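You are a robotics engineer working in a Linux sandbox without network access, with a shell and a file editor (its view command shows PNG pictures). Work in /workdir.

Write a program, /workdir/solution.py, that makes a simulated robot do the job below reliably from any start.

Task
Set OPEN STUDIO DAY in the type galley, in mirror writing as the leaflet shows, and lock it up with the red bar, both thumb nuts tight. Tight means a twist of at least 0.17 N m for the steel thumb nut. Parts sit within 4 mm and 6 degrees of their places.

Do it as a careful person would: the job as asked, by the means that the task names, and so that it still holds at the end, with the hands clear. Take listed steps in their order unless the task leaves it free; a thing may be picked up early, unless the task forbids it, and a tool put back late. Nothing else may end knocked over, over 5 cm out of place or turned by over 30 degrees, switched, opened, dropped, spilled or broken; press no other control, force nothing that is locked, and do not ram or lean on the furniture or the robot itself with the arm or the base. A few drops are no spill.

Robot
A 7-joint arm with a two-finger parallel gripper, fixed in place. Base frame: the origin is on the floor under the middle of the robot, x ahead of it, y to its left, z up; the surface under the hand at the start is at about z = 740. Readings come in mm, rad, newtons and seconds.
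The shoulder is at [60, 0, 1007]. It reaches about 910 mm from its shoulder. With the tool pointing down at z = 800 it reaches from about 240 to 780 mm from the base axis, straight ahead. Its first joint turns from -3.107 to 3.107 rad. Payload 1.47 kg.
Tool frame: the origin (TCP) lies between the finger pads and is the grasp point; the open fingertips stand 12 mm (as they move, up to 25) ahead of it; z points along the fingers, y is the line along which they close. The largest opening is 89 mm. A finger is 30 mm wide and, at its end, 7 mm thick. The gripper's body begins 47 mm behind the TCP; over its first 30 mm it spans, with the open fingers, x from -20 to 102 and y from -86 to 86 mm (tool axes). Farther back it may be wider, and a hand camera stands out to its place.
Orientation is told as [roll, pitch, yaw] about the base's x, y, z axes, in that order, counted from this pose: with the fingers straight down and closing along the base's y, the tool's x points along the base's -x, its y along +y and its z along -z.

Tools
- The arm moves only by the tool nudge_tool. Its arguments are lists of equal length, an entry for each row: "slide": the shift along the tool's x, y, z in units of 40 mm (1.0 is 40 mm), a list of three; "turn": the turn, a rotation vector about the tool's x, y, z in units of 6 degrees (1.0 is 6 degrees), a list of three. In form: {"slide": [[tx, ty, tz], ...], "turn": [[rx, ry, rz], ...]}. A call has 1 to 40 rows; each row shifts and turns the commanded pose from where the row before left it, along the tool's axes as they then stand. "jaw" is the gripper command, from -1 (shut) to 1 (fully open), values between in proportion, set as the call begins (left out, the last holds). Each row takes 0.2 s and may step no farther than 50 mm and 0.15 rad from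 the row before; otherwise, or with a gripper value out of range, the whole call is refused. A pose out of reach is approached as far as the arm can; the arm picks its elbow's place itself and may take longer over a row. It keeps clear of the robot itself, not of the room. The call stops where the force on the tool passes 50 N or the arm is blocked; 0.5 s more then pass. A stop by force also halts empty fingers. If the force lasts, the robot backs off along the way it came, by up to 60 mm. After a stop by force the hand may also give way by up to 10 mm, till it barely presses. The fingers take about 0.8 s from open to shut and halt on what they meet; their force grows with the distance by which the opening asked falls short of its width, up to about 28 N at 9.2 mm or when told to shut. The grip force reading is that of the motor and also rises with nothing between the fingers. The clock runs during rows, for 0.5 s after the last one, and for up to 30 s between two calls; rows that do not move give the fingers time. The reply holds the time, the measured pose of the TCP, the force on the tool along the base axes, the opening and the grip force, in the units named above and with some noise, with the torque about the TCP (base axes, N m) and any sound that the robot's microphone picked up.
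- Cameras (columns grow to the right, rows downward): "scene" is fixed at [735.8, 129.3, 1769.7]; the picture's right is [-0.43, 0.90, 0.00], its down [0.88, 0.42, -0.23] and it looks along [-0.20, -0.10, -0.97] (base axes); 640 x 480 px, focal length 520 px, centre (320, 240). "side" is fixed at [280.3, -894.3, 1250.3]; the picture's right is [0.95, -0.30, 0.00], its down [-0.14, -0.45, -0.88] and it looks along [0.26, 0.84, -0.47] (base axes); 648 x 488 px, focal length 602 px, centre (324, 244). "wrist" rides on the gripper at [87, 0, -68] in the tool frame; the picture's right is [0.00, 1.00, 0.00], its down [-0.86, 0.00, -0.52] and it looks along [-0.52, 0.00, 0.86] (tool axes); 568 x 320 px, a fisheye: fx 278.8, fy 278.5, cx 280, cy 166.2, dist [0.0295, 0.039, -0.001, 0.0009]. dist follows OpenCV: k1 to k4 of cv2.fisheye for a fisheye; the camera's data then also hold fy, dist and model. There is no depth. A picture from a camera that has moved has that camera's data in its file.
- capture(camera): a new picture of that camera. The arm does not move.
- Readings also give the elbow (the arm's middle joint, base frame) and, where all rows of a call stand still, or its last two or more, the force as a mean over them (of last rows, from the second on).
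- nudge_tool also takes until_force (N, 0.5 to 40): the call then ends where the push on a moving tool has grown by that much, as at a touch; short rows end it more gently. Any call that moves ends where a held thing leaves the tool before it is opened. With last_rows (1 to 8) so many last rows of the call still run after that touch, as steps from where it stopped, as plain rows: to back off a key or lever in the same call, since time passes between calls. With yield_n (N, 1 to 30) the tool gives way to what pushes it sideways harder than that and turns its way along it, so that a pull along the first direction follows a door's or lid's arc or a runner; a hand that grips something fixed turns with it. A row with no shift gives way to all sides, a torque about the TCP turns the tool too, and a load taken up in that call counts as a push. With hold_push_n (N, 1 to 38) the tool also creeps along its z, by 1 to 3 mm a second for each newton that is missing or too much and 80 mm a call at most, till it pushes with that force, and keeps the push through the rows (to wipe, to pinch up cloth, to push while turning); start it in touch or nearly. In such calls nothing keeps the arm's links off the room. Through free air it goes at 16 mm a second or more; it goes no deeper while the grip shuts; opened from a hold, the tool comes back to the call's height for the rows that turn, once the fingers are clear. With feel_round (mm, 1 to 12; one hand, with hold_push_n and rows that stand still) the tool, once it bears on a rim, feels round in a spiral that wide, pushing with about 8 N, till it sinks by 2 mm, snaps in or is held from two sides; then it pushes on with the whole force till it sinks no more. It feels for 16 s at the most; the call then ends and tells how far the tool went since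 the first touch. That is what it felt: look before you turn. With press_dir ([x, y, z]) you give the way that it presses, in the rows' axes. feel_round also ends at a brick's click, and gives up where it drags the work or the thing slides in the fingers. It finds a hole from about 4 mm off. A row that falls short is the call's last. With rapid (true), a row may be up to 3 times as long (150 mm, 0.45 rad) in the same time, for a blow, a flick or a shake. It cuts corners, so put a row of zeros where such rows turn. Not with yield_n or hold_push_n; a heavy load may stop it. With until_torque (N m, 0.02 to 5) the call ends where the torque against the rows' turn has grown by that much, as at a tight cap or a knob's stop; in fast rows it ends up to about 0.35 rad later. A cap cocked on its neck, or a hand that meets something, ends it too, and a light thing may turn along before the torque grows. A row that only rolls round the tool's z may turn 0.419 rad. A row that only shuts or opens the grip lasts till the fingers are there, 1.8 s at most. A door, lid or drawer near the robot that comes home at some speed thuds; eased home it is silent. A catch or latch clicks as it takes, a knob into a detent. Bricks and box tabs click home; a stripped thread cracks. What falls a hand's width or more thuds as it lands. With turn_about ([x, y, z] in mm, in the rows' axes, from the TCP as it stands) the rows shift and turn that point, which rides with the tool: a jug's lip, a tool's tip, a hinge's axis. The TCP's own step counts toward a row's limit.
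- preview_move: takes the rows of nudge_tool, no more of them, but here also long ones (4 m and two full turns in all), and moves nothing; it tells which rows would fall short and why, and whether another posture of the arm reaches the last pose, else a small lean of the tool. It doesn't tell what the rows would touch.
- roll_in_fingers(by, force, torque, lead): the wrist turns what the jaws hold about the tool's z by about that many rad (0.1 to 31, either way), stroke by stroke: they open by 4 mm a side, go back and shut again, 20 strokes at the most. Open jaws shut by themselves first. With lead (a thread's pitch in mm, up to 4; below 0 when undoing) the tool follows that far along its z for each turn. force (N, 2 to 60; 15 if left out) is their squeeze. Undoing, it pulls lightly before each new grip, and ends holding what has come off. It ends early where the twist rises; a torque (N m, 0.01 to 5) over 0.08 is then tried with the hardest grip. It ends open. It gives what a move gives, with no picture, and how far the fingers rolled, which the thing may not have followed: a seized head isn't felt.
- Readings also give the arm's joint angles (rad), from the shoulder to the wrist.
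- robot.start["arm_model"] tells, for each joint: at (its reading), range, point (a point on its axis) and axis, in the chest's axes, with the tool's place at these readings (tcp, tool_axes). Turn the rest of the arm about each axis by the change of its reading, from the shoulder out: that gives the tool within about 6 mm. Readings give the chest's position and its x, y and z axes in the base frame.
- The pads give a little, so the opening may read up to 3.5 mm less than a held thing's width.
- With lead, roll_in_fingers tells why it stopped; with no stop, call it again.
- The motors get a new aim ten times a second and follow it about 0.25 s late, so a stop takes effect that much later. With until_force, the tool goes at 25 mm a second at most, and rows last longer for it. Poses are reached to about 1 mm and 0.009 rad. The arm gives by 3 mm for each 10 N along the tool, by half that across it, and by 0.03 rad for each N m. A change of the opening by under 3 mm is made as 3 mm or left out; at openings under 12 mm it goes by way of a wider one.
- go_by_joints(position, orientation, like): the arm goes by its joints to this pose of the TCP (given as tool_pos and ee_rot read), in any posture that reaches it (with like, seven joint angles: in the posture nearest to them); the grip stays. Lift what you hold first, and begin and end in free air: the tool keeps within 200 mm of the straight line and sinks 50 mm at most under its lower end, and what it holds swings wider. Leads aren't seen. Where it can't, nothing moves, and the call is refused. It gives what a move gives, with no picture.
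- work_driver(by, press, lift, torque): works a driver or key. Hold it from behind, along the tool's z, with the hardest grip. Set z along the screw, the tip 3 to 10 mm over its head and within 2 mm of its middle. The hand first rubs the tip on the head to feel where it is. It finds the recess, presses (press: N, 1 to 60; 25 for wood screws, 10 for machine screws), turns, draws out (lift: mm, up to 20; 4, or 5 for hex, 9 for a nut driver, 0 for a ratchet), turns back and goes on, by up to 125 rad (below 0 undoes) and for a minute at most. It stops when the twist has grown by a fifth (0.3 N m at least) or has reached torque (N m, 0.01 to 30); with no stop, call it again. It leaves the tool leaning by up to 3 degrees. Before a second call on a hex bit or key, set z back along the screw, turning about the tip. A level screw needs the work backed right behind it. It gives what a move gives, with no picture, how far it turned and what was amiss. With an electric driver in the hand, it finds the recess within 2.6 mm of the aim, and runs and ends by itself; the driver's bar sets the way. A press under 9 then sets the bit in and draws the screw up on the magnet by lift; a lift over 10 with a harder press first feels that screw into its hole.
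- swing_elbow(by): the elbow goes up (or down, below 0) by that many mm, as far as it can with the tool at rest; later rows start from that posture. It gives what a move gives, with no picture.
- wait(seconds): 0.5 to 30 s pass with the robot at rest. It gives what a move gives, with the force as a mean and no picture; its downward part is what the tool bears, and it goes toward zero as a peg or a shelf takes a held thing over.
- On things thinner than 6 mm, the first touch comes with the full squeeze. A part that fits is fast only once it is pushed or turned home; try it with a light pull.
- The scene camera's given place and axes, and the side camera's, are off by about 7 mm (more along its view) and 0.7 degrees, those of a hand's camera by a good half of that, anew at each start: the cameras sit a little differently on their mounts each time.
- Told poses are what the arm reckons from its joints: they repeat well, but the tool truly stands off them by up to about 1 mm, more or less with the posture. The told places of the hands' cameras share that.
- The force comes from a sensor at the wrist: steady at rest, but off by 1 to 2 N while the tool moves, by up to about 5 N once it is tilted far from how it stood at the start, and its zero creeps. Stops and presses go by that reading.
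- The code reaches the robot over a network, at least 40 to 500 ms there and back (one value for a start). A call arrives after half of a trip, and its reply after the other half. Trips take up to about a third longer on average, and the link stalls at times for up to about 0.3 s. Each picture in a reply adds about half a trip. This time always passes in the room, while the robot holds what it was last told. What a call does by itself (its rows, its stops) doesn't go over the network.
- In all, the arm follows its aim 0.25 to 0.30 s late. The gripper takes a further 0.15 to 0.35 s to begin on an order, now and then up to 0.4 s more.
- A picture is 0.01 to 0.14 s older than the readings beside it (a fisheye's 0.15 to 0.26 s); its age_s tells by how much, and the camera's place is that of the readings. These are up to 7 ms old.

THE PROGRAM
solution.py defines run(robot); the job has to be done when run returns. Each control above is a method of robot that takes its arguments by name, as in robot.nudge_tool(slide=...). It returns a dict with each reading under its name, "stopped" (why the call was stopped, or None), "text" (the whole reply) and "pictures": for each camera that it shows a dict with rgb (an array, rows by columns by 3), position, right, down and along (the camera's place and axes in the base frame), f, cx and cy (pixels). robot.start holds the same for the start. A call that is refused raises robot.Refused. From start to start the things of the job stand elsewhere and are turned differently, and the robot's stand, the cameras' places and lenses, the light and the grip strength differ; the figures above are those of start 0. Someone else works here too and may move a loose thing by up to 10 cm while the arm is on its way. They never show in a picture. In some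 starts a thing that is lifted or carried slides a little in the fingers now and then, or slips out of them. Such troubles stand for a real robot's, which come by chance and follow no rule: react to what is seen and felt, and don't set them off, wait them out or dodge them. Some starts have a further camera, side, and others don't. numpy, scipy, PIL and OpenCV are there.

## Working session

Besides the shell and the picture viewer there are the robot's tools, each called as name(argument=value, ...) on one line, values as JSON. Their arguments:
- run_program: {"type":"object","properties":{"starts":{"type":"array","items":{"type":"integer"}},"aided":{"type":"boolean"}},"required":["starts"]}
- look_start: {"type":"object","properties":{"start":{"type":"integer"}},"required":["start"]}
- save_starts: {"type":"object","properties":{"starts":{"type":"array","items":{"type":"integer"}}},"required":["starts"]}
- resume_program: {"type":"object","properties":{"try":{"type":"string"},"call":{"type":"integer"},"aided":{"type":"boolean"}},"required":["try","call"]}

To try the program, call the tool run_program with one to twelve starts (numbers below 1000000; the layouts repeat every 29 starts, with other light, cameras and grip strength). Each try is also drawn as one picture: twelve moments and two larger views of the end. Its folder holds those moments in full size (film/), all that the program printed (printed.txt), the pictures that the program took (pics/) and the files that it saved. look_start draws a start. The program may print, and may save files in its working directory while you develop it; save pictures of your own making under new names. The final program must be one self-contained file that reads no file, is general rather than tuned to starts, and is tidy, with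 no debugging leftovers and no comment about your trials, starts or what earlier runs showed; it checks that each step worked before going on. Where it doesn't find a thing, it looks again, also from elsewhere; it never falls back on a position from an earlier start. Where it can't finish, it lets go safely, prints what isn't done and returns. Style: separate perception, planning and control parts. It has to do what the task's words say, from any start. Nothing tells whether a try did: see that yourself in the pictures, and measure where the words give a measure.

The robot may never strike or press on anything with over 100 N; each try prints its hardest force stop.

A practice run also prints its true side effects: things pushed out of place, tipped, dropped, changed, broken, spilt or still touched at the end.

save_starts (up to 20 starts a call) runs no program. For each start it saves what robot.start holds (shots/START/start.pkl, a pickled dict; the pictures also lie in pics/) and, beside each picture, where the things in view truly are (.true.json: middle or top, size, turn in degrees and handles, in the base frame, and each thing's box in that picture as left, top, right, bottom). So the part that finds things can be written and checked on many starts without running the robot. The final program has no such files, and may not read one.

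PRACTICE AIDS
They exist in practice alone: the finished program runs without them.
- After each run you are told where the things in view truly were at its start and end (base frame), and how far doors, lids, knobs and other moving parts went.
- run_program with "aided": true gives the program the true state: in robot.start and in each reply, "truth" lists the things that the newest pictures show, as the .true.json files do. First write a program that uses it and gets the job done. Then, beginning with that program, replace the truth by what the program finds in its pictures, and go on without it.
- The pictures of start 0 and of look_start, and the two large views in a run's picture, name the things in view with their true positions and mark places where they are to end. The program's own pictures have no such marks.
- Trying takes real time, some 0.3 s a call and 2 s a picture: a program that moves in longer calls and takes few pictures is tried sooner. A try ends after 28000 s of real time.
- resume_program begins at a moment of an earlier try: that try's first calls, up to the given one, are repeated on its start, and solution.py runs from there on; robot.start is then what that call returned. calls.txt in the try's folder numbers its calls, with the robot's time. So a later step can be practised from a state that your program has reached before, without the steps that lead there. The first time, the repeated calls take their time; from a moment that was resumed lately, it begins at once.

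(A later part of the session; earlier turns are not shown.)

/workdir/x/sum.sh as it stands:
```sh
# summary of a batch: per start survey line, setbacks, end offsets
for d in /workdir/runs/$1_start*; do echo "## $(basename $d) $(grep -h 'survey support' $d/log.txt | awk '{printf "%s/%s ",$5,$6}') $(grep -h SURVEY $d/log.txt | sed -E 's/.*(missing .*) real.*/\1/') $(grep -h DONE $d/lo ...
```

run_program(starts=[47,51,52,54,56,33,31,34,45,48,70,75], aided=true)

```text
start 47: the program ran to its end; ended at 1543 s after 624 calls; force stops 0; side effects: none; picture: runs/025_start47/film.png
truly, at the start (base frame, mm): type galley middle [615.0, -90.0, 753.0], turned -90.0 degrees; wood letter o sort middle [608.0, 70.0, 761.0], turned -158.0 degrees; wood letter p sort middle [501.0, 320.0, 761.0], turned -151.0 degrees; wood letter e sort middle [600.0, 349.0, 757.0], turned -10.0 degrees; wood letter n sort middle [535.0, 73.0, 761.0], turned 70.0 degrees; narrow spacing quad middle [608.0, -253.0, 757.0], turned -124.0 degrees; wood reglet middle [465.0, 165.0, 757.0], turned -90.0 degrees; wood letter s sort middle [547.0, 230.0, 761.0], turned -30.0 degrees; wood letter t sort middle [634.0, 151.0, 761.0], turned -161.0 degrees; wood letter u sort middle [413.0, 247.0, 758.0], turned -136.0 degrees; wood letter d sort middle [648.0, 291.0, 761.0], turned -8.0 degrees; wood letter i sort middle [733.0, -411.0, 761.0], turned -166.0 degrees; wood letter o sort middle [734.0, -273.0, 761.0], turned 17.0 degrees; wood reglet middle [545.0, -335.0, 757.0], turned -90.0 degrees; wood letter d sort middle [694.0, -343.0, 761.0], turned -87.0 degrees; wood letter a sort middle [709.0, 291.0, 761.0], turned 157.0 degrees
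truly, at the end (base frame, mm): type galley middle [615.0, -90.0, 753.0], turned -90.0 degrees; wood letter o sort middle [677.0, -154.0, 758.0], turned -90.0 degrees; wood letter p sort middle [677.0, -124.0, 758.0], turned -90.0 degrees; wood letter e sort middle [677.0, -99.0, 758.0], turned -90.0 degrees; wood letter n sort middle [677.0, -70.0, 758.0], turned 90.0 degrees; narrow spacing quad middle [677.0, -32.0, 754.0], turned -90.0 degrees; wood reglet middle [651.0, -90.0, 754.0], turned -90.0 degrees; wood letter s sort middle [624.0, -156.0, 758.0], turned -90.0 degrees; wood letter t sort middle [624.0, -129.0, 758.0], turned -90.0 degrees; wood letter u sort middle [624.0, -102.0, 758.0], turned -90.0 degrees; wood letter d sort middle [624.0, -72.0, 758.0], turned -90.0 degrees; wood letter i sort middle [624.0, -50.0, 758.0], turned 90.0 degrees; wood letter o sort middle [624.0, -27.0, 758.0], turned 90.0 degrees; wood reglet middle [598.0, -90.0, 754.0], turned -90.0 degrees; wood letter d sort middle [572.0, -155.0, 758.0], turned -90.0 degrees; wood letter a sort middle [572.0, -123.0, 758.0], turned -90.0 degrees
Setback: the T is not where it was.
The forme is set and locked up.

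start 51: the program ran to its end; ended at 1510 s after 723 calls; force stops 0; side effects: none; picture: runs/025_start51/film.png
truly, at the start (base frame, mm): type galley middle [564.0, 10.0, 753.0], turned -90.0 degrees; wood letter o sort middle [375.0, 185.0, 761.0], turned -2.0 degrees; wood letter p sort middle [583.0, 397.0, 761.0], turned 175.0 degrees; wood letter e sort middle [488.0, 254.0, 761.0], turned -88.0 degrees; wood letter n sort middle [645.0, 177.0, 761.0], turned -103.0 degrees; narrow spacing quad middle [527.0, -141.0, 757.0], turned 140.0 degrees; wood reglet middle [514.0, 181.0, 757.0], turned 29.0 degrees; wood letter s sort middle [341.0, 304.0, 754.0], turned 180.0 degrees; wood letter t sort middle [640.0, 257.0, 761.0], turned -92.0 degrees; wood letter u sort middle [504.0, 444.0, 757.0], turned 103.0 degrees; wood letter d sort middle [503.0, 380.0, 761.0], turned -12.0 degrees; wood letter i sort middle [662.0, -292.0, 761.0], turned -160.0 degrees; wood letter o sort middle [682.0, -179.0, 761.0], turned -54.0 degrees; wood reglet middle [449.0, -227.0, 757.0], turned -107.0 degrees; wood letter d sort middle [794.0, -210.0, 752.0], turned 69.0 degrees; wood letter a sort middle [583.0, 303.0, 761.0], turned 160.0 degrees
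truly, at the end (base frame, mm): type galley middle [564.0, 10.0, 753.0], turned -90.0 degrees; wood letter o sort middle [627.0, -54.0, 758.0], turned -90.0 degrees; wood letter p sort middle [627.0, -24.0, 758.0], turned -90.0 degrees; wood letter e sort middle [627.0, 1.0, 758.0], turned -90.0 degrees; wood letter n sort middle [627.0, 30.0, 758.0], turned -90.0 degrees; narrow spacing quad middle [627.0, 67.0, 754.0], turned 90.0 degrees; wood reglet middle [600.0, 11.0, 754.0], turned 90.0 degrees; wood letter s sort middle [574.0, -56.0, 758.0], turned 90.0 degrees; wood letter t sort middle [574.0, -29.0, 758.0], turned -90.0 degrees; wood letter u sort middle [574.0, -2.0, 758.0], turned -90.0 degrees; wood letter d sort middle [574.0, 28.0, 758.0], turned -90.0 degrees; wood letter i sort middle [574.0, 50.0, 758.0], turned -90.0 degrees; wood letter o sort middle [574.0, 73.0, 758.0], turned -90.0 degrees; wood reglet middle [548.0, 11.0, 754.0], turned -90.0 degrees; wood letter d sort middle [521.0, -55.0, 758.0], turned -90.0 degrees; wood letter a sort middle [521.0, -23.0, 758.0], turned -90.0 degrees
Setback: the U is not where it was.
The forme is set and locked up.

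start 52: the program ran to its end; ended at 1401 s after 671 calls; force stops 0; side effects: none; picture: runs/025_start52/film.png
truly, at the start (base frame, mm): type galley middle [615.0, -40.0, 753.0], turned -90.0 degrees; wood letter o sort middle [696.0, 401.0, 756.0], turned -93.0 degrees; wood letter p sort middle [711.0, 237.0, 761.0], turned 120.0 degrees; wood letter e sort middle [412.0, 176.0, 757.0], turned -129.0 degrees; wood letter n sort middle [542.0, 166.0, 761.0], turned -130.0 degrees; narrow spacing quad middle [456.0, -97.0, 748.0], turned 73.0 degrees; wood reglet middle [465.0, 215.0, 757.0], turned -90.0 degrees; wood letter s sort middle [607.0, 374.0, 761.0], turned -49.0 degrees; wood letter t sort middle [691.0, 140.0, 761.0], turned 32.0 degrees; wood letter u sort middle [610.0, 125.0, 761.0], turned -118.0 degrees; wood letter d sort middle [694.0, 346.0, 761.0], turned -86.0 degrees; wood letter i sort middle [733.0, -390.0, 757.0], turned -130.0 degrees; wood letter o sort middle [694.0, -308.0, 761.0], turned -71.0 degrees; wood reglet middle [530.0, -289.0, 757.0], turned -90.0 degrees; wood letter d sort middle [749.0, -182.0, 752.0], turned -156.0 degrees; wood letter a sort middle [647.0, 284.0, 761.0], turned 67.0 degrees
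truly, at the end (base frame, mm): type galley middle [614.0, -40.0, 753.0], turned -90.0 degrees; wood letter o sort middle [677.0, -104.0, 758.0], turned 90.0 degrees; wood letter p sort middle [677.0, -75.0, 758.0], turned -90.0 degrees; wood letter e sort middle [677.0, -49.0, 758.0], turned -90.0 degrees; wood letter n sort middle [677.0, -20.0, 758.0], turned -90.0 degrees; narrow spacing quad middle [677.0, 17.0, 754.0], turned 90.0 degrees; wood reglet middle [650.0, -40.0, 754.0], turned -90.0 degrees; wood letter s sort middle [624.0, -106.0, 758.0], turned -90.0 degrees; wood letter t sort middle [624.0, -79.0, 758.0], turned -90.0 degrees; wood letter u sort middle [624.0, -52.0, 758.0], turned -90.0 degrees; wood letter d sort middle [624.0, -22.0, 758.0], turned -90.0 degrees; wood letter i sort middle [624.0, 0.0, 758.0], turned -90.0 degrees; wood letter o sort middle [624.0, 23.0, 758.0], turned -90.0 degrees; wood reglet middle [598.0, -40.0, 754.0], turned -90.0 degrees; wood letter d sort middle [571.0, -105.0, 758.0], turned -90.0 degrees; wood letter a sort middle [571.0, -73.0, 758.0], turned -90.0 degrees
The forme is set and locked up.

start 54: the program ran to its end; ended at 1735 s after 651 calls; force stops 0; side effects: none; picture: runs/025_start54/film.png
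truly, at the start (base frame, mm): type galley middle [517.0, -40.0, 753.0], turned -88.0 degrees; wood letter o sort middle [632.0, 119.0, 761.0], turned 91.0 degrees; wood letter p sort middle [537.0, 355.0, 761.0], turned 139.0 degrees; wood letter e sort middle [448.0, 197.0, 761.0], turned 124.0 degrees; wood letter n sort middle [517.0, 208.0, 761.0], turned 53.0 degrees; narrow spacing quad middle [367.0, -165.0, 753.0], turned 175.0 degrees; wood reglet middle [388.0, 209.0, 757.0], turned -87.0 degrees; wood letter s sort middle [439.0, 369.0, 761.0], turned -12.0 degrees; wood letter t sort middle [539.0, 118.0, 761.0], turned 155.0 degrees; wood letter u sort middle [337.0, 180.0, 756.0], turned 8.0 degrees; wood letter d sort middle [609.0, 353.0, 761.0], turned -83.0 degrees; wood letter i sort middle [614.0, -405.0, 761.0], turned -62.0 degrees; wood letter o sort middle [620.0, -313.0, 761.0], turned -78.0 degrees; wood reglet middle [445.0, -285.0, 757.0], turned -90.0 degrees; wood letter d sort middle [684.0, -265.0, 752.0], turned 4.0 degrees; wood letter a sort middle [537.0, 280.0, 761.0], turned -90.0 degrees
truly, at the end (base frame, mm): type galley middle [517.0, -40.0, 753.0], turned -88.0 degrees; wood letter o sort middle [582.0, -101.0, 758.0], turned 92.0 degrees; wood letter p sort middle [581.0, -72.0, 758.0], turned -88.0 degrees; wood letter e sort middle [580.0, -46.0, 758.0], turned -88.0 degrees; wood letter n sort middle [579.0, -18.0, 758.0], turned 92.0 degrees; narrow spacing quad middle [578.0, 20.0, 754.0], turned 92.0 degrees; wood reglet middle [553.0, -39.0, 754.0], turned -88.0 degrees; wood letter s sort middle [529.0, -105.0, 758.0], turned -88.0 degrees; wood letter t sort middle [528.0, -79.0, 758.0], turned -88.0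 degrees; wood letter u sort middle [527.0, -51.0, 758.0], turned -88.0 degrees; wood letter d sort middle [526.0, -22.0, 758.0], turned -88.0 degrees; wood letter i sort middle [526.0, 0.0, 758.0], turned -88.0 degrees; wood letter o sort middle [525.0, 23.0, 758.0], turned 92.0 degrees; wood reglet middle [501.0, -40.0, 754.0], turned -88.0 degrees; wood letter d sort middle [477.0, -106.0, 758.0], turned -88.0 degrees; wood letter a sort middle [476.0, -74.0, 758.0], turned -88.0 degrees
Setback: the O slipped out.
The forme is set and locked up.

start 56: the program ran to its end; ended at 1534 s after 602 calls; force stops 0; side effects: none; picture: runs/025_start56/film.png
truly, at the start (base frame, mm): type galley middle [518.0, 62.0, 753.0], turned -90.0 degrees; wood letter o sort middle [553.0, 277.0, 761.0], turned 49.0 degrees; wood letter p sort middle [567.0, 358.0, 761.0], turned -2.0 degrees; wood letter e sort middle [413.0, 320.0, 761.0], turned -4.0 degrees; wood letter n sort middle [471.0, 234.0, 761.0], turned -61.0 degrees; narrow spacing quad middle [381.0, 62.0, 748.0], turned -162.0 degrees; wood reglet middle [333.0, 198.0, 756.0], turned -96.0 degrees; wood letter s sort middle [541.0, 462.0, 761.0], turned -7.0 degrees; wood letter t sort middle [466.0, 317.0, 761.0], turned -47.0 degrees; wood letter u sort middle [314.0, 372.0, 758.0], turned -130.0 degrees; wood letter d sort middle [336.0, 433.0, 761.0], turned 101.0 degrees; wood letter i sort middle [688.0, -257.0, 752.0], turned -4.0 degrees; wood letter o sort middle [646.0, -224.0, 758.0], turned -108.0 degrees; wood reglet middle [445.0, -185.0, 757.0], turned -90.0 degrees; wood letter d sort middle [660.0, -152.0, 752.0], turned 5.0 degrees; wood letter a sort middle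 [604.0, 446.0, 761.0], turned 0.0 degrees
truly, at the end (base frame, mm): type galley middle [518.0, 62.0, 753.0], turned -90.0 degrees; wood letter o sort middle [580.0, -2.0, 758.0], turned 90.0 degrees; wood letter p sort middle [580.0, 27.0, 758.0], turned -90.0 degrees; wood letter e sort middle [580.0, 53.0, 758.0], turned -90.0 degrees; wood letter n sort middle [580.0, 81.0, 758.0], turned -90.0 degrees; narrow spacing quad middle [580.0, 119.0, 754.0], turned -90.0 degrees; wood reglet middle [554.0, 62.0, 754.0], turned -90.0 degrees; wood letter s sort middle [528.0, -4.0, 758.0], turned -90.0 degrees; wood letter t sort middle [528.0, 23.0, 758.0], turned -90.0 degrees; wood letter u sort middle [528.0, 50.0, 758.0], turned -90.0 degrees; wood letter d sort middle [528.0, 80.0, 758.0], turned -90.0 degrees; wood letter i sort middle [528.0, 102.0, 758.0], turned 90.0 degrees; wood letter o sort middle [528.0, 125.0, 758.0], turned -90.0 degrees; wood reglet middle [501.0, 62.0, 754.0], turned -90.0 degrees; wood letter d sort middle [475.0, -3.0, 758.0], turned -90.0 degrees; wood letter a sort middle [475.0, 29.0, 758.0], turned -90.0 degrees
Setback: the S is not where it was.
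Setback: the S slipped out.
Setback: the D slipped out.
The forme is set and locked up.

start 33: the program ran to its end; ended at 1483 s after 623 calls; force stops 0; side effects: none; picture: runs/025_start33/film.png
truly, at the start (base frame, mm): type galley middle [564.0, 10.0, 753.0], turned -90.0 degrees; wood letter o sort middle [568.0, 192.0, 761.0], turned -90.0 degrees; wood letter p sort middle [691.0, 424.0, 759.0], turned -86.0 degrees; wood letter e sort middle [492.0, 260.0, 761.0], turned -90.0 degrees; wood letter n sort middle [492.0, 192.0, 761.0], turned -89.0 degrees; narrow spacing quad middle [565.0, -144.0, 757.0], turned 75.0 degrees; wood reglet middle [390.0, 147.0, 756.0], turned -67.0 degrees; wood letter s sort middle [610.0, 422.0, 761.0], turned -67.0 degrees; wood letter t sort middle [624.0, 244.0, 761.0], turned -135.0 degrees; wood letter u sort middle [627.0, 160.0, 761.0], turned 65.0 degrees; wood letter d sort middle [491.0, 314.0, 761.0], turned -113.0 degrees; wood letter i sort middle [641.0, -364.0, 761.0], turned 142.0 degrees; wood letter o sort middle [615.0, -241.0, 761.0], turned -65.0 degrees; wood reglet middle [384.0, -198.0, 757.0], turned 87.0 degrees; wood letter d sort middle [700.0, -247.0, 752.0], turned 180.0 degrees; wood letter a sort middle [660.0, 327.0, 761.0], turned 4.0 degrees
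truly, at the end (base frame, mm): type galley middle [565.0, 10.0, 753.0], turned -90.0 degrees; wood letter o sort middle [627.0, -54.0, 758.0], turned -90.0 degrees; wood letter p sort middle [627.0, -25.0, 758.0], turned -90.0 degrees; wood letter e sort middle [627.0, 1.0, 758.0], turned -90.0 degrees; wood letter n sort middle [627.0, 30.0, 758.0], turned -90.0 degrees; narrow spacing quad middle [627.0, 67.0, 754.0], turned 90.0 degrees; wood reglet middle [601.0, 10.0, 754.0], turned -90.0 degrees; wood letter s sort middle [574.0, -56.0, 758.0], turned -90.0 degrees; wood letter t sort middle [574.0, -29.0, 758.0], turned -90.0 degrees; wood letter u sort middle [574.0, -2.0, 758.0], turned -90.0 degrees; wood letter d sort middle [574.0, 28.0, 758.0], turned -90.0 degrees; wood letter i sort middle [574.0, 50.0, 758.0], turned -90.0 degrees; wood letter o sort middle [575.0, 73.0, 758.0], turned -90.0 degrees; wood reglet middle [548.0, 11.0, 754.0], turned 90.0 degrees; wood letter d sort middle [521.0, -55.0, 758.0], turned -90.0 degrees; wood letter a sort middle [522.0, -23.0, 758.0], turned -90.0 degrees
Setback: the P slipped out.
Setback: the nut is not where it was.
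The forme is set and locked up.

start 31: the program ran to its end; ended at 1446 s after 629 calls; force stops 0; side effects: none; picture: runs/025_start31/film.png
truly, at the start (base frame, mm): type galley middle [488.0, 209.0, 753.0], turned 46.0 degrees; wood letter o sort middle [371.0, 372.0, 761.0], turned 87.0 degrees; wood letter p sort middle [148.0, 417.0, 761.0], turned -101.0 degrees; wood letter e sort middle [462.0, 450.0, 761.0], turned 22.0 degrees; wood letter n sort middle [302.0, 394.0, 761.0], turned 121.0 degrees; narrow spacing quad middle [672.0, 132.0, 757.0], turned -42.0 degrees; wood reglet middle [252.0, 301.0, 757.0], turned -72.0 degrees; wood letter s sort middle [240.0, 506.0, 761.0], turned 45.0 degrees; wood letter t sort middle [404.0, 584.0, 757.0], turned -167.0 degrees; wood letter u sort middle [407.0, 474.0, 761.0], turned -29.0 degrees; wood letter d sort middle [333.0, 548.0, 761.0], turned 68.0 degrees; wood letter i sort middle [869.0, 178.0, 752.0], turned -104.0 degrees; wood letter o sort middle [695.0, 207.0, 761.0], turned -39.0 degrees; wood reglet middle [675.0, 11.0, 757.0], turned -42.0 degrees; wood letter d sort middle [745.0, 168.0, 761.0], turned 48.0 degrees; wood letter a sort middle [303.0, 617.0, 761.0], turned -101.0 degrees
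truly, at the end (base frame, mm): type galley middle [486.0, 208.0, 753.0], turned 46.0 degrees; wood letter o sort middle [486.0, 298.0, 758.0], turned 46.0 degrees; wood letter p sort middle [465.0, 277.0, 758.0], turned 46.0 degrees; wood letter e sort middle [448.0, 258.0, 758.0], turned 46.0 degrees; wood letter n sort middle [428.0, 238.0, 758.0], turned 46.0 degrees; narrow spacing quad middle [402.0, 211.0, 754.0], turned 46.0 degrees; wood reglet middle [461.0, 234.0, 754.0], turned -134.0 degrees; wood letter s sort middle [525.0, 263.0, 758.0], turned 46.0 degrees; wood letter t sort middle [507.0, 243.0, 758.0], turned 46.0 degrees; wood letter u sort middle [488.0, 224.0, 758.0], turned 46.0 degrees; wood letter d sort middle [467.0, 203.0, 758.0], turned 46.0 degrees; wood letter i sort middle [452.0, 187.0, 758.0], turned -134.0 degrees; wood letter o sort middle [436.0, 170.0, 758.0], turned 46.0 degrees; wood reglet middle [498.0, 196.0, 754.0], turned 46.0 degrees; wood letter d sort middle [562.0, 225.0, 758.0], turned 46.0 degrees; wood letter a sort middle [540.0, 202.0, 758.0], turned 46.0 degrees
Setback: the A slipped out.
The forme is set and locked up.

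start 34: the program ran to its end; ended at 1437 s after 683 calls; force stops 0; side effects: none; picture: runs/025_start34/film.png
truly, at the start (base frame, mm): type galley middle [566.0, 65.0, 753.0], turned 92.0 degrees; wood letter o sort middle [586.0, 248.0, 761.0], turned -4.0 degrees; wood letter p sort middle [745.0, 379.0, 761.0], turned -95.0 degrees; wood letter e sort middle [598.0, 302.0, 761.0], turned -93.0 degrees; wood letter n sort middle [743.0, 223.0, 761.0], turned 33.0 degrees; narrow spacing quad middle [676.0, -89.0, 757.0], turned 179.0 degrees; wood reglet middle [514.0, 326.0, 757.0], turned -93.0 degrees; wood letter s sort middle [676.0, 469.0, 761.0], turned 15.0 degrees; wood letter t sort middle [679.0, 255.0, 761.0], turned 100.0 degrees; wood letter u sort middle [666.0, 315.0, 761.0], turned -95.0 degrees; wood letter d sort middle [778.0, 470.0, 761.0], turned 44.0 degrees; wood letter i sort middle [826.0, -282.0, 752.0], turned 136.0 degrees; wood letter o sort middle [769.0, -115.0, 761.0], turned -130.0 degrees; wood reglet middle [593.0, -184.0, 757.0], turned -90.0 degrees; wood letter d sort middle [742.0, -191.0, 761.0], turned -87.0 degrees; wood letter a sort middle [598.0, 406.0, 761.0], turned 173.0 degrees
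truly, at the end (base frame, mm): type galley middle [564.0, 66.0, 753.0], turned 92.0 degrees; wood letter o sort middle [500.0, 128.0, 758.0], turned -88.0 degrees; wood letter p sort middle [501.0, 98.0, 758.0], turned 92.0 degrees; wood letter e sort middle [502.0, 73.0, 758.0], turned 92.0 degrees; wood letter n sort middle [503.0, 44.0, 758.0], turned -88.0 degrees; narrow spacing quad middle [504.0, 7.0, 754.0], turned -88.0 degrees; wood reglet middle [528.0, 65.0, 754.0], turned -88.0 degrees; wood letter s sort middle [553.0, 131.0, 758.0], turned -88.0 degrees; wood letter t sort middle [553.0, 105.0, 758.0], turned 92.0 degrees; wood letter u sort middle [554.0, 77.0, 758.0], turned 92.0 degrees; wood letter d sort middle [555.0, 48.0, 758.0], turned 92.0 degrees; wood letter i sort middle [556.0, 26.0, 758.0], turned -88.0 degrees; wood letter o sort middle [557.0, 3.0, 758.0], turned -88.0 degrees; wood reglet middle [581.0, 65.0, 754.0], turned -88.0 degrees; wood letter d sort middle [606.0, 132.0, 758.0], turned 92.0 degrees; wood letter a sort middle [607.0, 100.0, 758.0], turned 92.0 degrees
The forme is set and locked up.

start 45: the program ran to its end; ended at 967 s after 509 calls; force stops 0; side effects: none; picture: runs/025_start45/film.png
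truly, at the start (base frame, mm): type galley middle [626.0, -105.0, 753.0], turned -90.0 degrees; wood letter o sort middle [653.0, 101.0, 761.0], turned 28.0 degrees; wood letter p sort middle [658.0, 264.0, 761.0], turned -7.0 degrees; wood letter e sort middle [489.0, 174.0, 761.0], turned -11.0 degrees; wood letter n sort middle [524.0, 66.0, 761.0], turned -117.0 degrees; narrow spacing quad middle [615.0, -281.0, 757.0], turned -87.0 degrees; wood reglet middle [436.0, 65.0, 757.0], turned 114.0 degrees; wood letter s sort middle [534.0, 289.0, 761.0], turned 69.0 degrees; wood letter t sort middle [587.0, 89.0, 761.0], turned 64.0 degrees; wood letter u sort middle [607.0, 159.0, 761.0], turned -92.0 degrees; wood letter d sort middle [735.0, 284.0, 758.0], turned -135.0 degrees; wood letter i sort middle [751.0, -472.0, 747.0], turned -73.0 degrees; wood letter o sort middle [700.0, -343.0, 761.0], turned -179.0 degrees; wood reglet middle [517.0, -356.0, 757.0], turned 95.0 degrees; wood letter d sort middle [762.0, -289.0, 752.0], turned 19.0 degrees; wood letter a sort middle [443.0, 317.0, 761.0], turned 89.0 degrees
truly, at the end (base frame, mm): type galley middle [626.0, -105.0, 753.0], turned -90.0 degrees; wood letter o sort middle [689.0, -168.0, 758.0], turned 90.0 degrees; wood letter p sort middle [689.0, -139.0, 758.0], turned -90.0 degrees; wood letter e sort middle [689.0, -113.0, 758.0], turned -90.0 degrees; wood letter n sort middle [689.0, -85.0, 758.0], turned -90.0 degrees; narrow spacing quad middle [689.0, -47.0, 754.0], turned -90.0 degrees; wood reglet middle [663.0, -105.0, 754.0], turned 90.0 degrees; wood letter s sort middle [623.0, -171.0, 758.0], turned 90.0 degrees; wood letter t sort middle [623.0, -144.0, 758.0], turned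 -90.0 degrees; wood letter u sort middle [623.0, -117.0, 758.0], turned -90.0 degrees; wood letter d sort middle [623.0, -87.0, 758.0], turned -90.0 degrees; wood letter i sort middle [752.0, -472.0, 747.0], turned -28.0 degrees; wood letter o sort middle [700.0, -343.0, 761.0], turned -179.0 degrees; wood reglet middle [517.0, -356.0, 757.0], turned 95.0 degrees; wood letter d sort middle [762.0, -289.0, 752.0], turned 19.0 degrees; wood letter a sort middle [443.0, 317.0, 761.0], turned 89.0 degrees
Setback: the fingers did not close on the I as they should.
Setback: the fingers did not close on the I as they should.
Setback: the fingers did not close on the I as they should.
Setback: the fingers did not close on the I as they should.
Setback: the fingers did not close on the I as they should.
Setback: the fingers did not close on the I as they should.
Setback: the fingers did not close on the I as they should.
Setback: it found no way there; nothing moved.
Not done: the I of line 3 is not set; the O of line 3 is not set; the reglet of line 4 is not set; the D of line 5 is not set; the A of line 5 is not set; the Y of line 5 is not set; the wide quad of line 5 is not set; the red bar of line 6 is not set; the nut of line 7 is not set; the nut of line 7 is not set; the S of line 3 is 14 mm off its place; the T of line 3 is 14 mm off its place; the U of line 3 is 14 mm off its place; the D of line 3 is 13 mm off its place.

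start 48: the program ran to its end; ended at 1546 s after 734 calls; force stops 0; side effects: none; picture: runs/025_start48/film.png
truly, at the start (base frame, mm): type galley middle [517.0, -45.0, 753.0], turned -88.0 degrees; wood letter o sort middle [571.0, 114.0, 761.0], turned -153.0 degrees; wood letter p sort middle [597.0, 258.0, 761.0], turned 167.0 degrees; wood letter e sort middle [547.0, 197.0, 761.0], turned -127.0 degrees; wood letter n sort middle [504.0, 129.0, 761.0], turned -160.0 degrees; narrow spacing quad middle [355.0, -115.0, 748.0], turned 97.0 degrees; wood reglet middle [361.0, 88.0, 746.0], turned 3.0 degrees; wood letter s sort middle [462.0, 326.0, 761.0], turned 106.0 degrees; wood letter t sort middle [637.0, 148.0, 761.0], turned -54.0 degrees; wood letter u sort middle [500.0, 394.0, 756.0], turned 90.0 degrees; wood letter d sort middle [638.0, 352.0, 761.0], turned -23.0 degrees; wood letter i sort middle [756.0, -342.0, 752.0], turned -128.0 degrees; wood letter o sort middle [552.0, -215.0, 761.0], turned -39.0 degrees; wood reglet middle [451.0, -286.0, 757.0], turned -89.0 degrees; wood letter d sort middle [600.0, -291.0, 761.0], turned -86.0 degrees; wood letter a sort middle [343.0, 364.0, 761.0], turned 14.0 degrees
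truly, at the end (base frame, mm): type galley middle [516.0, -45.0, 753.0], turned -88.0 degrees; wood letter o sort middle [580.0, -107.0, 758.0], turned -88.0 degrees; wood letter p sort middle [579.0, -78.0, 758.0], turned -88.0 degrees; wood letter e sort middle [578.0, -52.0, 758.0], turned -88.0 degrees; wood letter n sort middle [578.0, -24.0, 758.0], turned -88.0 degrees; narrow spacing quad middle [576.0, 14.0, 754.0], turned 92.0 degrees; wood reglet middle [499.0, -46.0, 754.0], turned -88.0 degrees; wood letter s sort middle [528.0, -111.0, 758.0], turned 92.0 degrees; wood letter t sort middle [527.0, -84.0, 758.0], turned -88.0 degrees; wood letter u sort middle [526.0, -57.0, 758.0], turned -88.0 degrees; wood letter d sort middle [525.0, -27.0, 758.0], turned -88.0 degrees; wood letter i sort middle [524.0, -5.0, 758.0], turned 92.0 degrees; wood letter o sort middle [524.0, 18.0, 758.0], turned -88.0 degrees; wood reglet middle [552.0, -43.0, 754.0], turned -88.0 degrees; wood letter d sort middle [475.0, -112.0, 758.0], turned -88.0 degrees; wood letter a sort middle [474.0, -80.0, 758.0], turned -88.0 degrees
Setback: the nut is not where it was.
The forme is set and locked up.

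start 70: the program ran to its end; ended at 1665 s after 705 calls; force stops 0; side effects: none; picture: runs/025_start70/film.png
truly, at the start (base frame, mm): type galley middle [552.0, -43.0, 753.0], turned -91.0 degrees; wood letter o sort middle [688.0, 147.0, 761.0], turned -3.0 degrees; wood letter p sort middle [592.0, 363.0, 761.0], turned 18.0 degrees; wood letter e sort middle [496.0, 178.0, 761.0], turned -85.0 degrees; wood letter n sort middle [373.0, 161.0, 758.0], turned 55.0 degrees; narrow spacing quad middle [568.0, -232.0, 757.0], turned -87.0 degrees; wood reglet middle [423.0, 216.0, 757.0], turned -88.0 degrees; wood letter s sort middle [372.0, 330.0, 759.0], turned 128.0 degrees; wood letter t sort middle [633.0, 115.0, 761.0], turned 128.0 degrees; wood letter u sort middle [659.0, 206.0, 761.0], turned -43.0 degrees; wood letter d sort middle [680.0, 352.0, 761.0], turned 175.0 degrees; wood letter i sort middle [672.0, -370.0, 761.0], turned -17.0 degrees; wood letter o sort middle [644.0, -225.0, 761.0], turned -93.0 degrees; wood reglet middle [495.0, -285.0, 757.0], turned -90.0 degrees; wood letter d sort middle [657.0, -298.0, 761.0], turned -167.0 degrees; wood letter a sort middle [611.0, 283.0, 761.0], turned -157.0 degrees
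truly, at the end (base frame, mm): type galley middle [552.0, -43.0, 753.0], turned -91.0 degrees; wood letter o sort middle [613.0, -108.0, 758.0], turned -91.0 degrees; wood letter p sort middle [614.0, -78.0, 758.0], turned -91.0 degrees; wood letter e sort middle [614.0, -53.0, 758.0], turned -91.0 degrees; wood letter n sort middle [614.0, -24.0, 758.0], turned -91.0 degrees; narrow spacing quad middle [615.0, 14.0, 754.0], turned -91.0 degrees; wood reglet middle [588.0, -44.0, 754.0], turned -91.0 degrees; wood letter s sort middle [561.0, -109.0, 758.0], turned 89.0 degrees; wood letter t sort middle [561.0, -82.0, 758.0], turned -91.0 degrees; wood letter u sort middle [561.0, -55.0, 758.0], turned -91.0 degrees; wood letter d sort middle [562.0, -25.0, 758.0], turned -91.0 degrees; wood letter i sort middle [562.0, -3.0, 758.0], turned -91.0 degrees; wood letter o sort middle [562.0, 20.0, 758.0], turned -91.0 degrees; wood reglet middle [535.0, -43.0, 754.0], turned -91.0 degrees; wood letter d sort middle [508.0, -107.0, 758.0], turned -91.0 degrees; wood letter a sort middle [508.0, -75.0, 758.0], turned -91.0 degrees
Setback: the nut is not on its stud.
The forme is set and locked up.

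start 75: the program ran to its end; ended at 1334 s after 635 calls; force stops 0; side effects: none; picture: runs/025_start75/film.png
truly, at the start (base frame, mm): type galley middle [509.0, -131.0, 753.0], turned -6.0 degrees; wood letter o sort middle [446.0, 297.0, 757.0], turned 94.0 degrees; wood letter p sort middle [594.0, 178.0, 761.0], turned -93.0 degrees; wood letter e sort middle [426.0, 33.0, 761.0], turned 176.0 degrees; wood letter n sort middle [500.0, 54.0, 761.0], turned -70.0 degrees; narrow spacing quad middle [503.0, -329.0, 757.0], turned -3.0 degrees; wood reglet middle [311.0, 67.0, 748.0], turned 88.0 degrees; wood letter s sort middle [388.0, 237.0, 761.0], turned -142.0 degrees; wood letter t sort middle [634.0, 121.0, 761.0], turned 70.0 degrees; wood letter u sort middle [579.0, 34.0, 761.0], turned -113.0 degrees; wood letter d sort middle [607.0, 235.0, 761.0], turned 122.0 degrees; wood letter i sort middle [661.0, -465.0, 752.0], turned 21.0 degrees; wood letter o sort middle [624.0, -291.0, 761.0], turned -86.0 degrees; wood reglet middle [441.0, -346.0, 757.0], turned 80.0 degrees; wood letter d sort middle [594.0, -393.0, 761.0], turned -87.0 degrees; wood letter a sort middle [518.0, 178.0, 761.0], turned -94.0 degrees
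truly, at the end (base frame, mm): type galley middle [508.0, -131.0, 753.0], turned -6.0 degrees; wood letter o sort middle [579.0, -76.0, 758.0], turned -6.0 degrees; wood letter p sort middle [549.0, -73.0, 758.0], turned -6.0 degrees; wood letter e sort middle [524.0, -70.0, 758.0], turned -6.0 degrees; wood letter n sort middle [496.0, -67.0, 758.0], turned -6.0 degrees; narrow spacing quad middle [458.0, -63.0, 754.0], turned -6.0 degrees; wood reglet middle [513.0, -95.0, 754.0], turned 174.0 degrees; wood letter s sort middle [575.0, -128.0, 758.0], turned 174.0 degrees; wood letter t sort middle [548.0, -126.0, 758.0], turned -6.0 degrees; wood letter u sort middle [521.0, -123.0, 758.0], turned -6.0 degrees; wood letter d sort middle [492.0, -120.0, 758.0], turned -6.0 degrees; wood letter i sort middle [470.0, -117.0, 758.0], turned -6.0 degrees; wood letter o sort middle [447.0, -115.0, 758.0], turned -6.0 degrees; wood reglet middle [507.0, -148.0, 754.0], turned 174.0 degrees; wood letter d sort middle [569.0, -181.0, 758.0], turned -6.0 degrees; wood letter a sort middle [537.0, -178.0, 758.0], turned -6.0 degrees
The forme is set and locked up.
```

```bash
cd /workdir; bash x/sum.sh 025; C=$(grep "slot 10" runs/025_start45/log.txt | head -1 | cut -d' ' -f1); awk -v a=$C '$1>=a' runs/025_start45/log.txt | grep -v "confirm [^I]\|heed\|galley 0\|slot 10" | cut -c1-150 | head -42
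```

```text
## 025_start31 0.73/740.73  missing {} 629 1446 2014.03 97.15
170:T~ 247:I 542:nut~ 
## 025_start33 0.72/740.66  missing {} 623 1483 2038.88 117.74
54:P~ 519:nut 539:nut~ 
## 025_start34 0.76/740.44  missing {} 683 1437 2027.79 95.64
43:P 102:N 192:S 274:D 322:I 367:O 
## 025_start45 0.74/740.14  missing {} 508 967 1244.58 116.53
225:D~ 272:I 301:I 330:I 359:I 390:I 419:I 450:I 465:it~ 
## 025_start47 0.68/739.87  missing {} 624 1543 2096.73 89.43
244:I 284:O 356:D 
## 025_start48 0.62/739.22  missing {} 734 1546 2174.35 114.32
127:reglet 281:I 343:reglet 608:nut 647:nut~ 
## 025_start51 0.71/740.34  missing {'D': 1} 723 1509 2119.05 120.04
159:S 437:D 
## 025_start52 0.70/740.15  missing {} 671 1401 1979.14 108.04
35:O~ 105:E~ 264:D 310:I~ 591:nut 
## 025_start54 0.74/740.51  missing {} 651 1735 2316.29 90.61
201:U~ 
## 025_start56 0.69/739.89  missing {} 602 1533 2054.09 87.92

## 025_start70 0.74/740.65  missing {} 705 1665 2555.43 484.74
90:N~ 244:D 624:nut~ 
## 025_start75 0.71/740.43  missing {} 635 1334 1910.94 93.80
151:reglet 279:I 549:nut 
272 486 view 55
272 486 == rearrange I [751.85 -471.26 747.14] 1 True
276 492 view 56
276 492 confirm I True 0.71 34.00 0.90 963.67 (0.195 0.007)
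279 498 gripped I 43.20 40.00 [0.45 0.55 1.55] [25.06 0.21 -5.84]
281 502 PRINT Setback: the fingers did not close on the I as they should.
285 506 view 57
286 510 untwist [0.187 1.06 -0.94 1.44 0.81 0.43 1.63]
290 519 view 58
292 524 view 59
294 529 view 60
295 532 untwist [-1.25 1.20 0.93 1.17 -0.76 0.52 -1.75]
299 542 view 61
301 546 view 62
301 546 == rearrange I [751.92 -472.10 747.14] 1 True
305 553 view 63
305 553 confirm I True 0.73 34.00 0.90 961.21 (0.51 0.004)
308 559 gripped I 43.20 40.00 [0.48 0.74 1.96] [-25.56 0.33 -7.56]
310 562 PRINT Setback: the fingers did not close on the I as they should.
314 566 view 64
315 570 untwist [0.22 1.10 -1.01 1.44 0.92 0.47 1.58]
319 579 view 65
321 585 view 66
323 589 view 67
324 593 untwist [-1.25 1.20 0.93 1.16 -0.77 0.53 -1.74]
328 602 view 68
330 607 view 69
330 607 == rearrange I [751.93 -471.87 747.14] 1 True
334 613 view 70
334 613 confirm I True 0.68 34.00 0.90 960.78 (0.46 0.001)
337 620 gripped I 43.60 40.00 [0.84 0.70 1.76] [-25.16 0.20 -7.54]
339 623 PRINT Setback: the fingers did not close on the I as they should.
343 627 view 71
344 631 untwist [0.22 1.11 -1.02 1.43 0.93 0.48 1.57]
348 640 view 72
350 646 view 73
352 650 view 74
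353 653 untwist [-1.25 1.20 0.93 1.16 -0.76 0.52 -1.74]
357 664 view 75
359 668 view 76
359 668 == rearrange I [751.87 -471.91 747.14] 1 True
365 678 view 77
```

```bash
cd /workdir && wc -l src/*.py && ls runs | tail -30
```

```text
    27 src/00_head.py
    99 src/10_geometry.py
   182 src/20_solids.py
   175 src/25_things.py
   153 src/30_views.py
   153 src/32_fitting.py
   139 src/34_search.py
   427 src/36_bench.py
    78 src/40_kinematics.py
    62 src/42_clearance.py
    79 src/44_grips.py
   325 src/46_planner.py
   124 src/50_arm.py
   178 src/52_scout.py
   300 src/54_hand.py
   146 src/56_job.py
  2647 total
017_start19
018_start19
019_start19
020_start19
021_start19
022_start28
023_start32
023_start35
023_start36
023_start37
023_start38
023_start39
023_start40
023_start41
023_start42
023_start43
023_start44
023_start46
025_start31
025_start33
025_start34
025_start45
025_start47
025_start48
025_start51
025_start52
025_start54
025_start56
025_start70
025_start75
```

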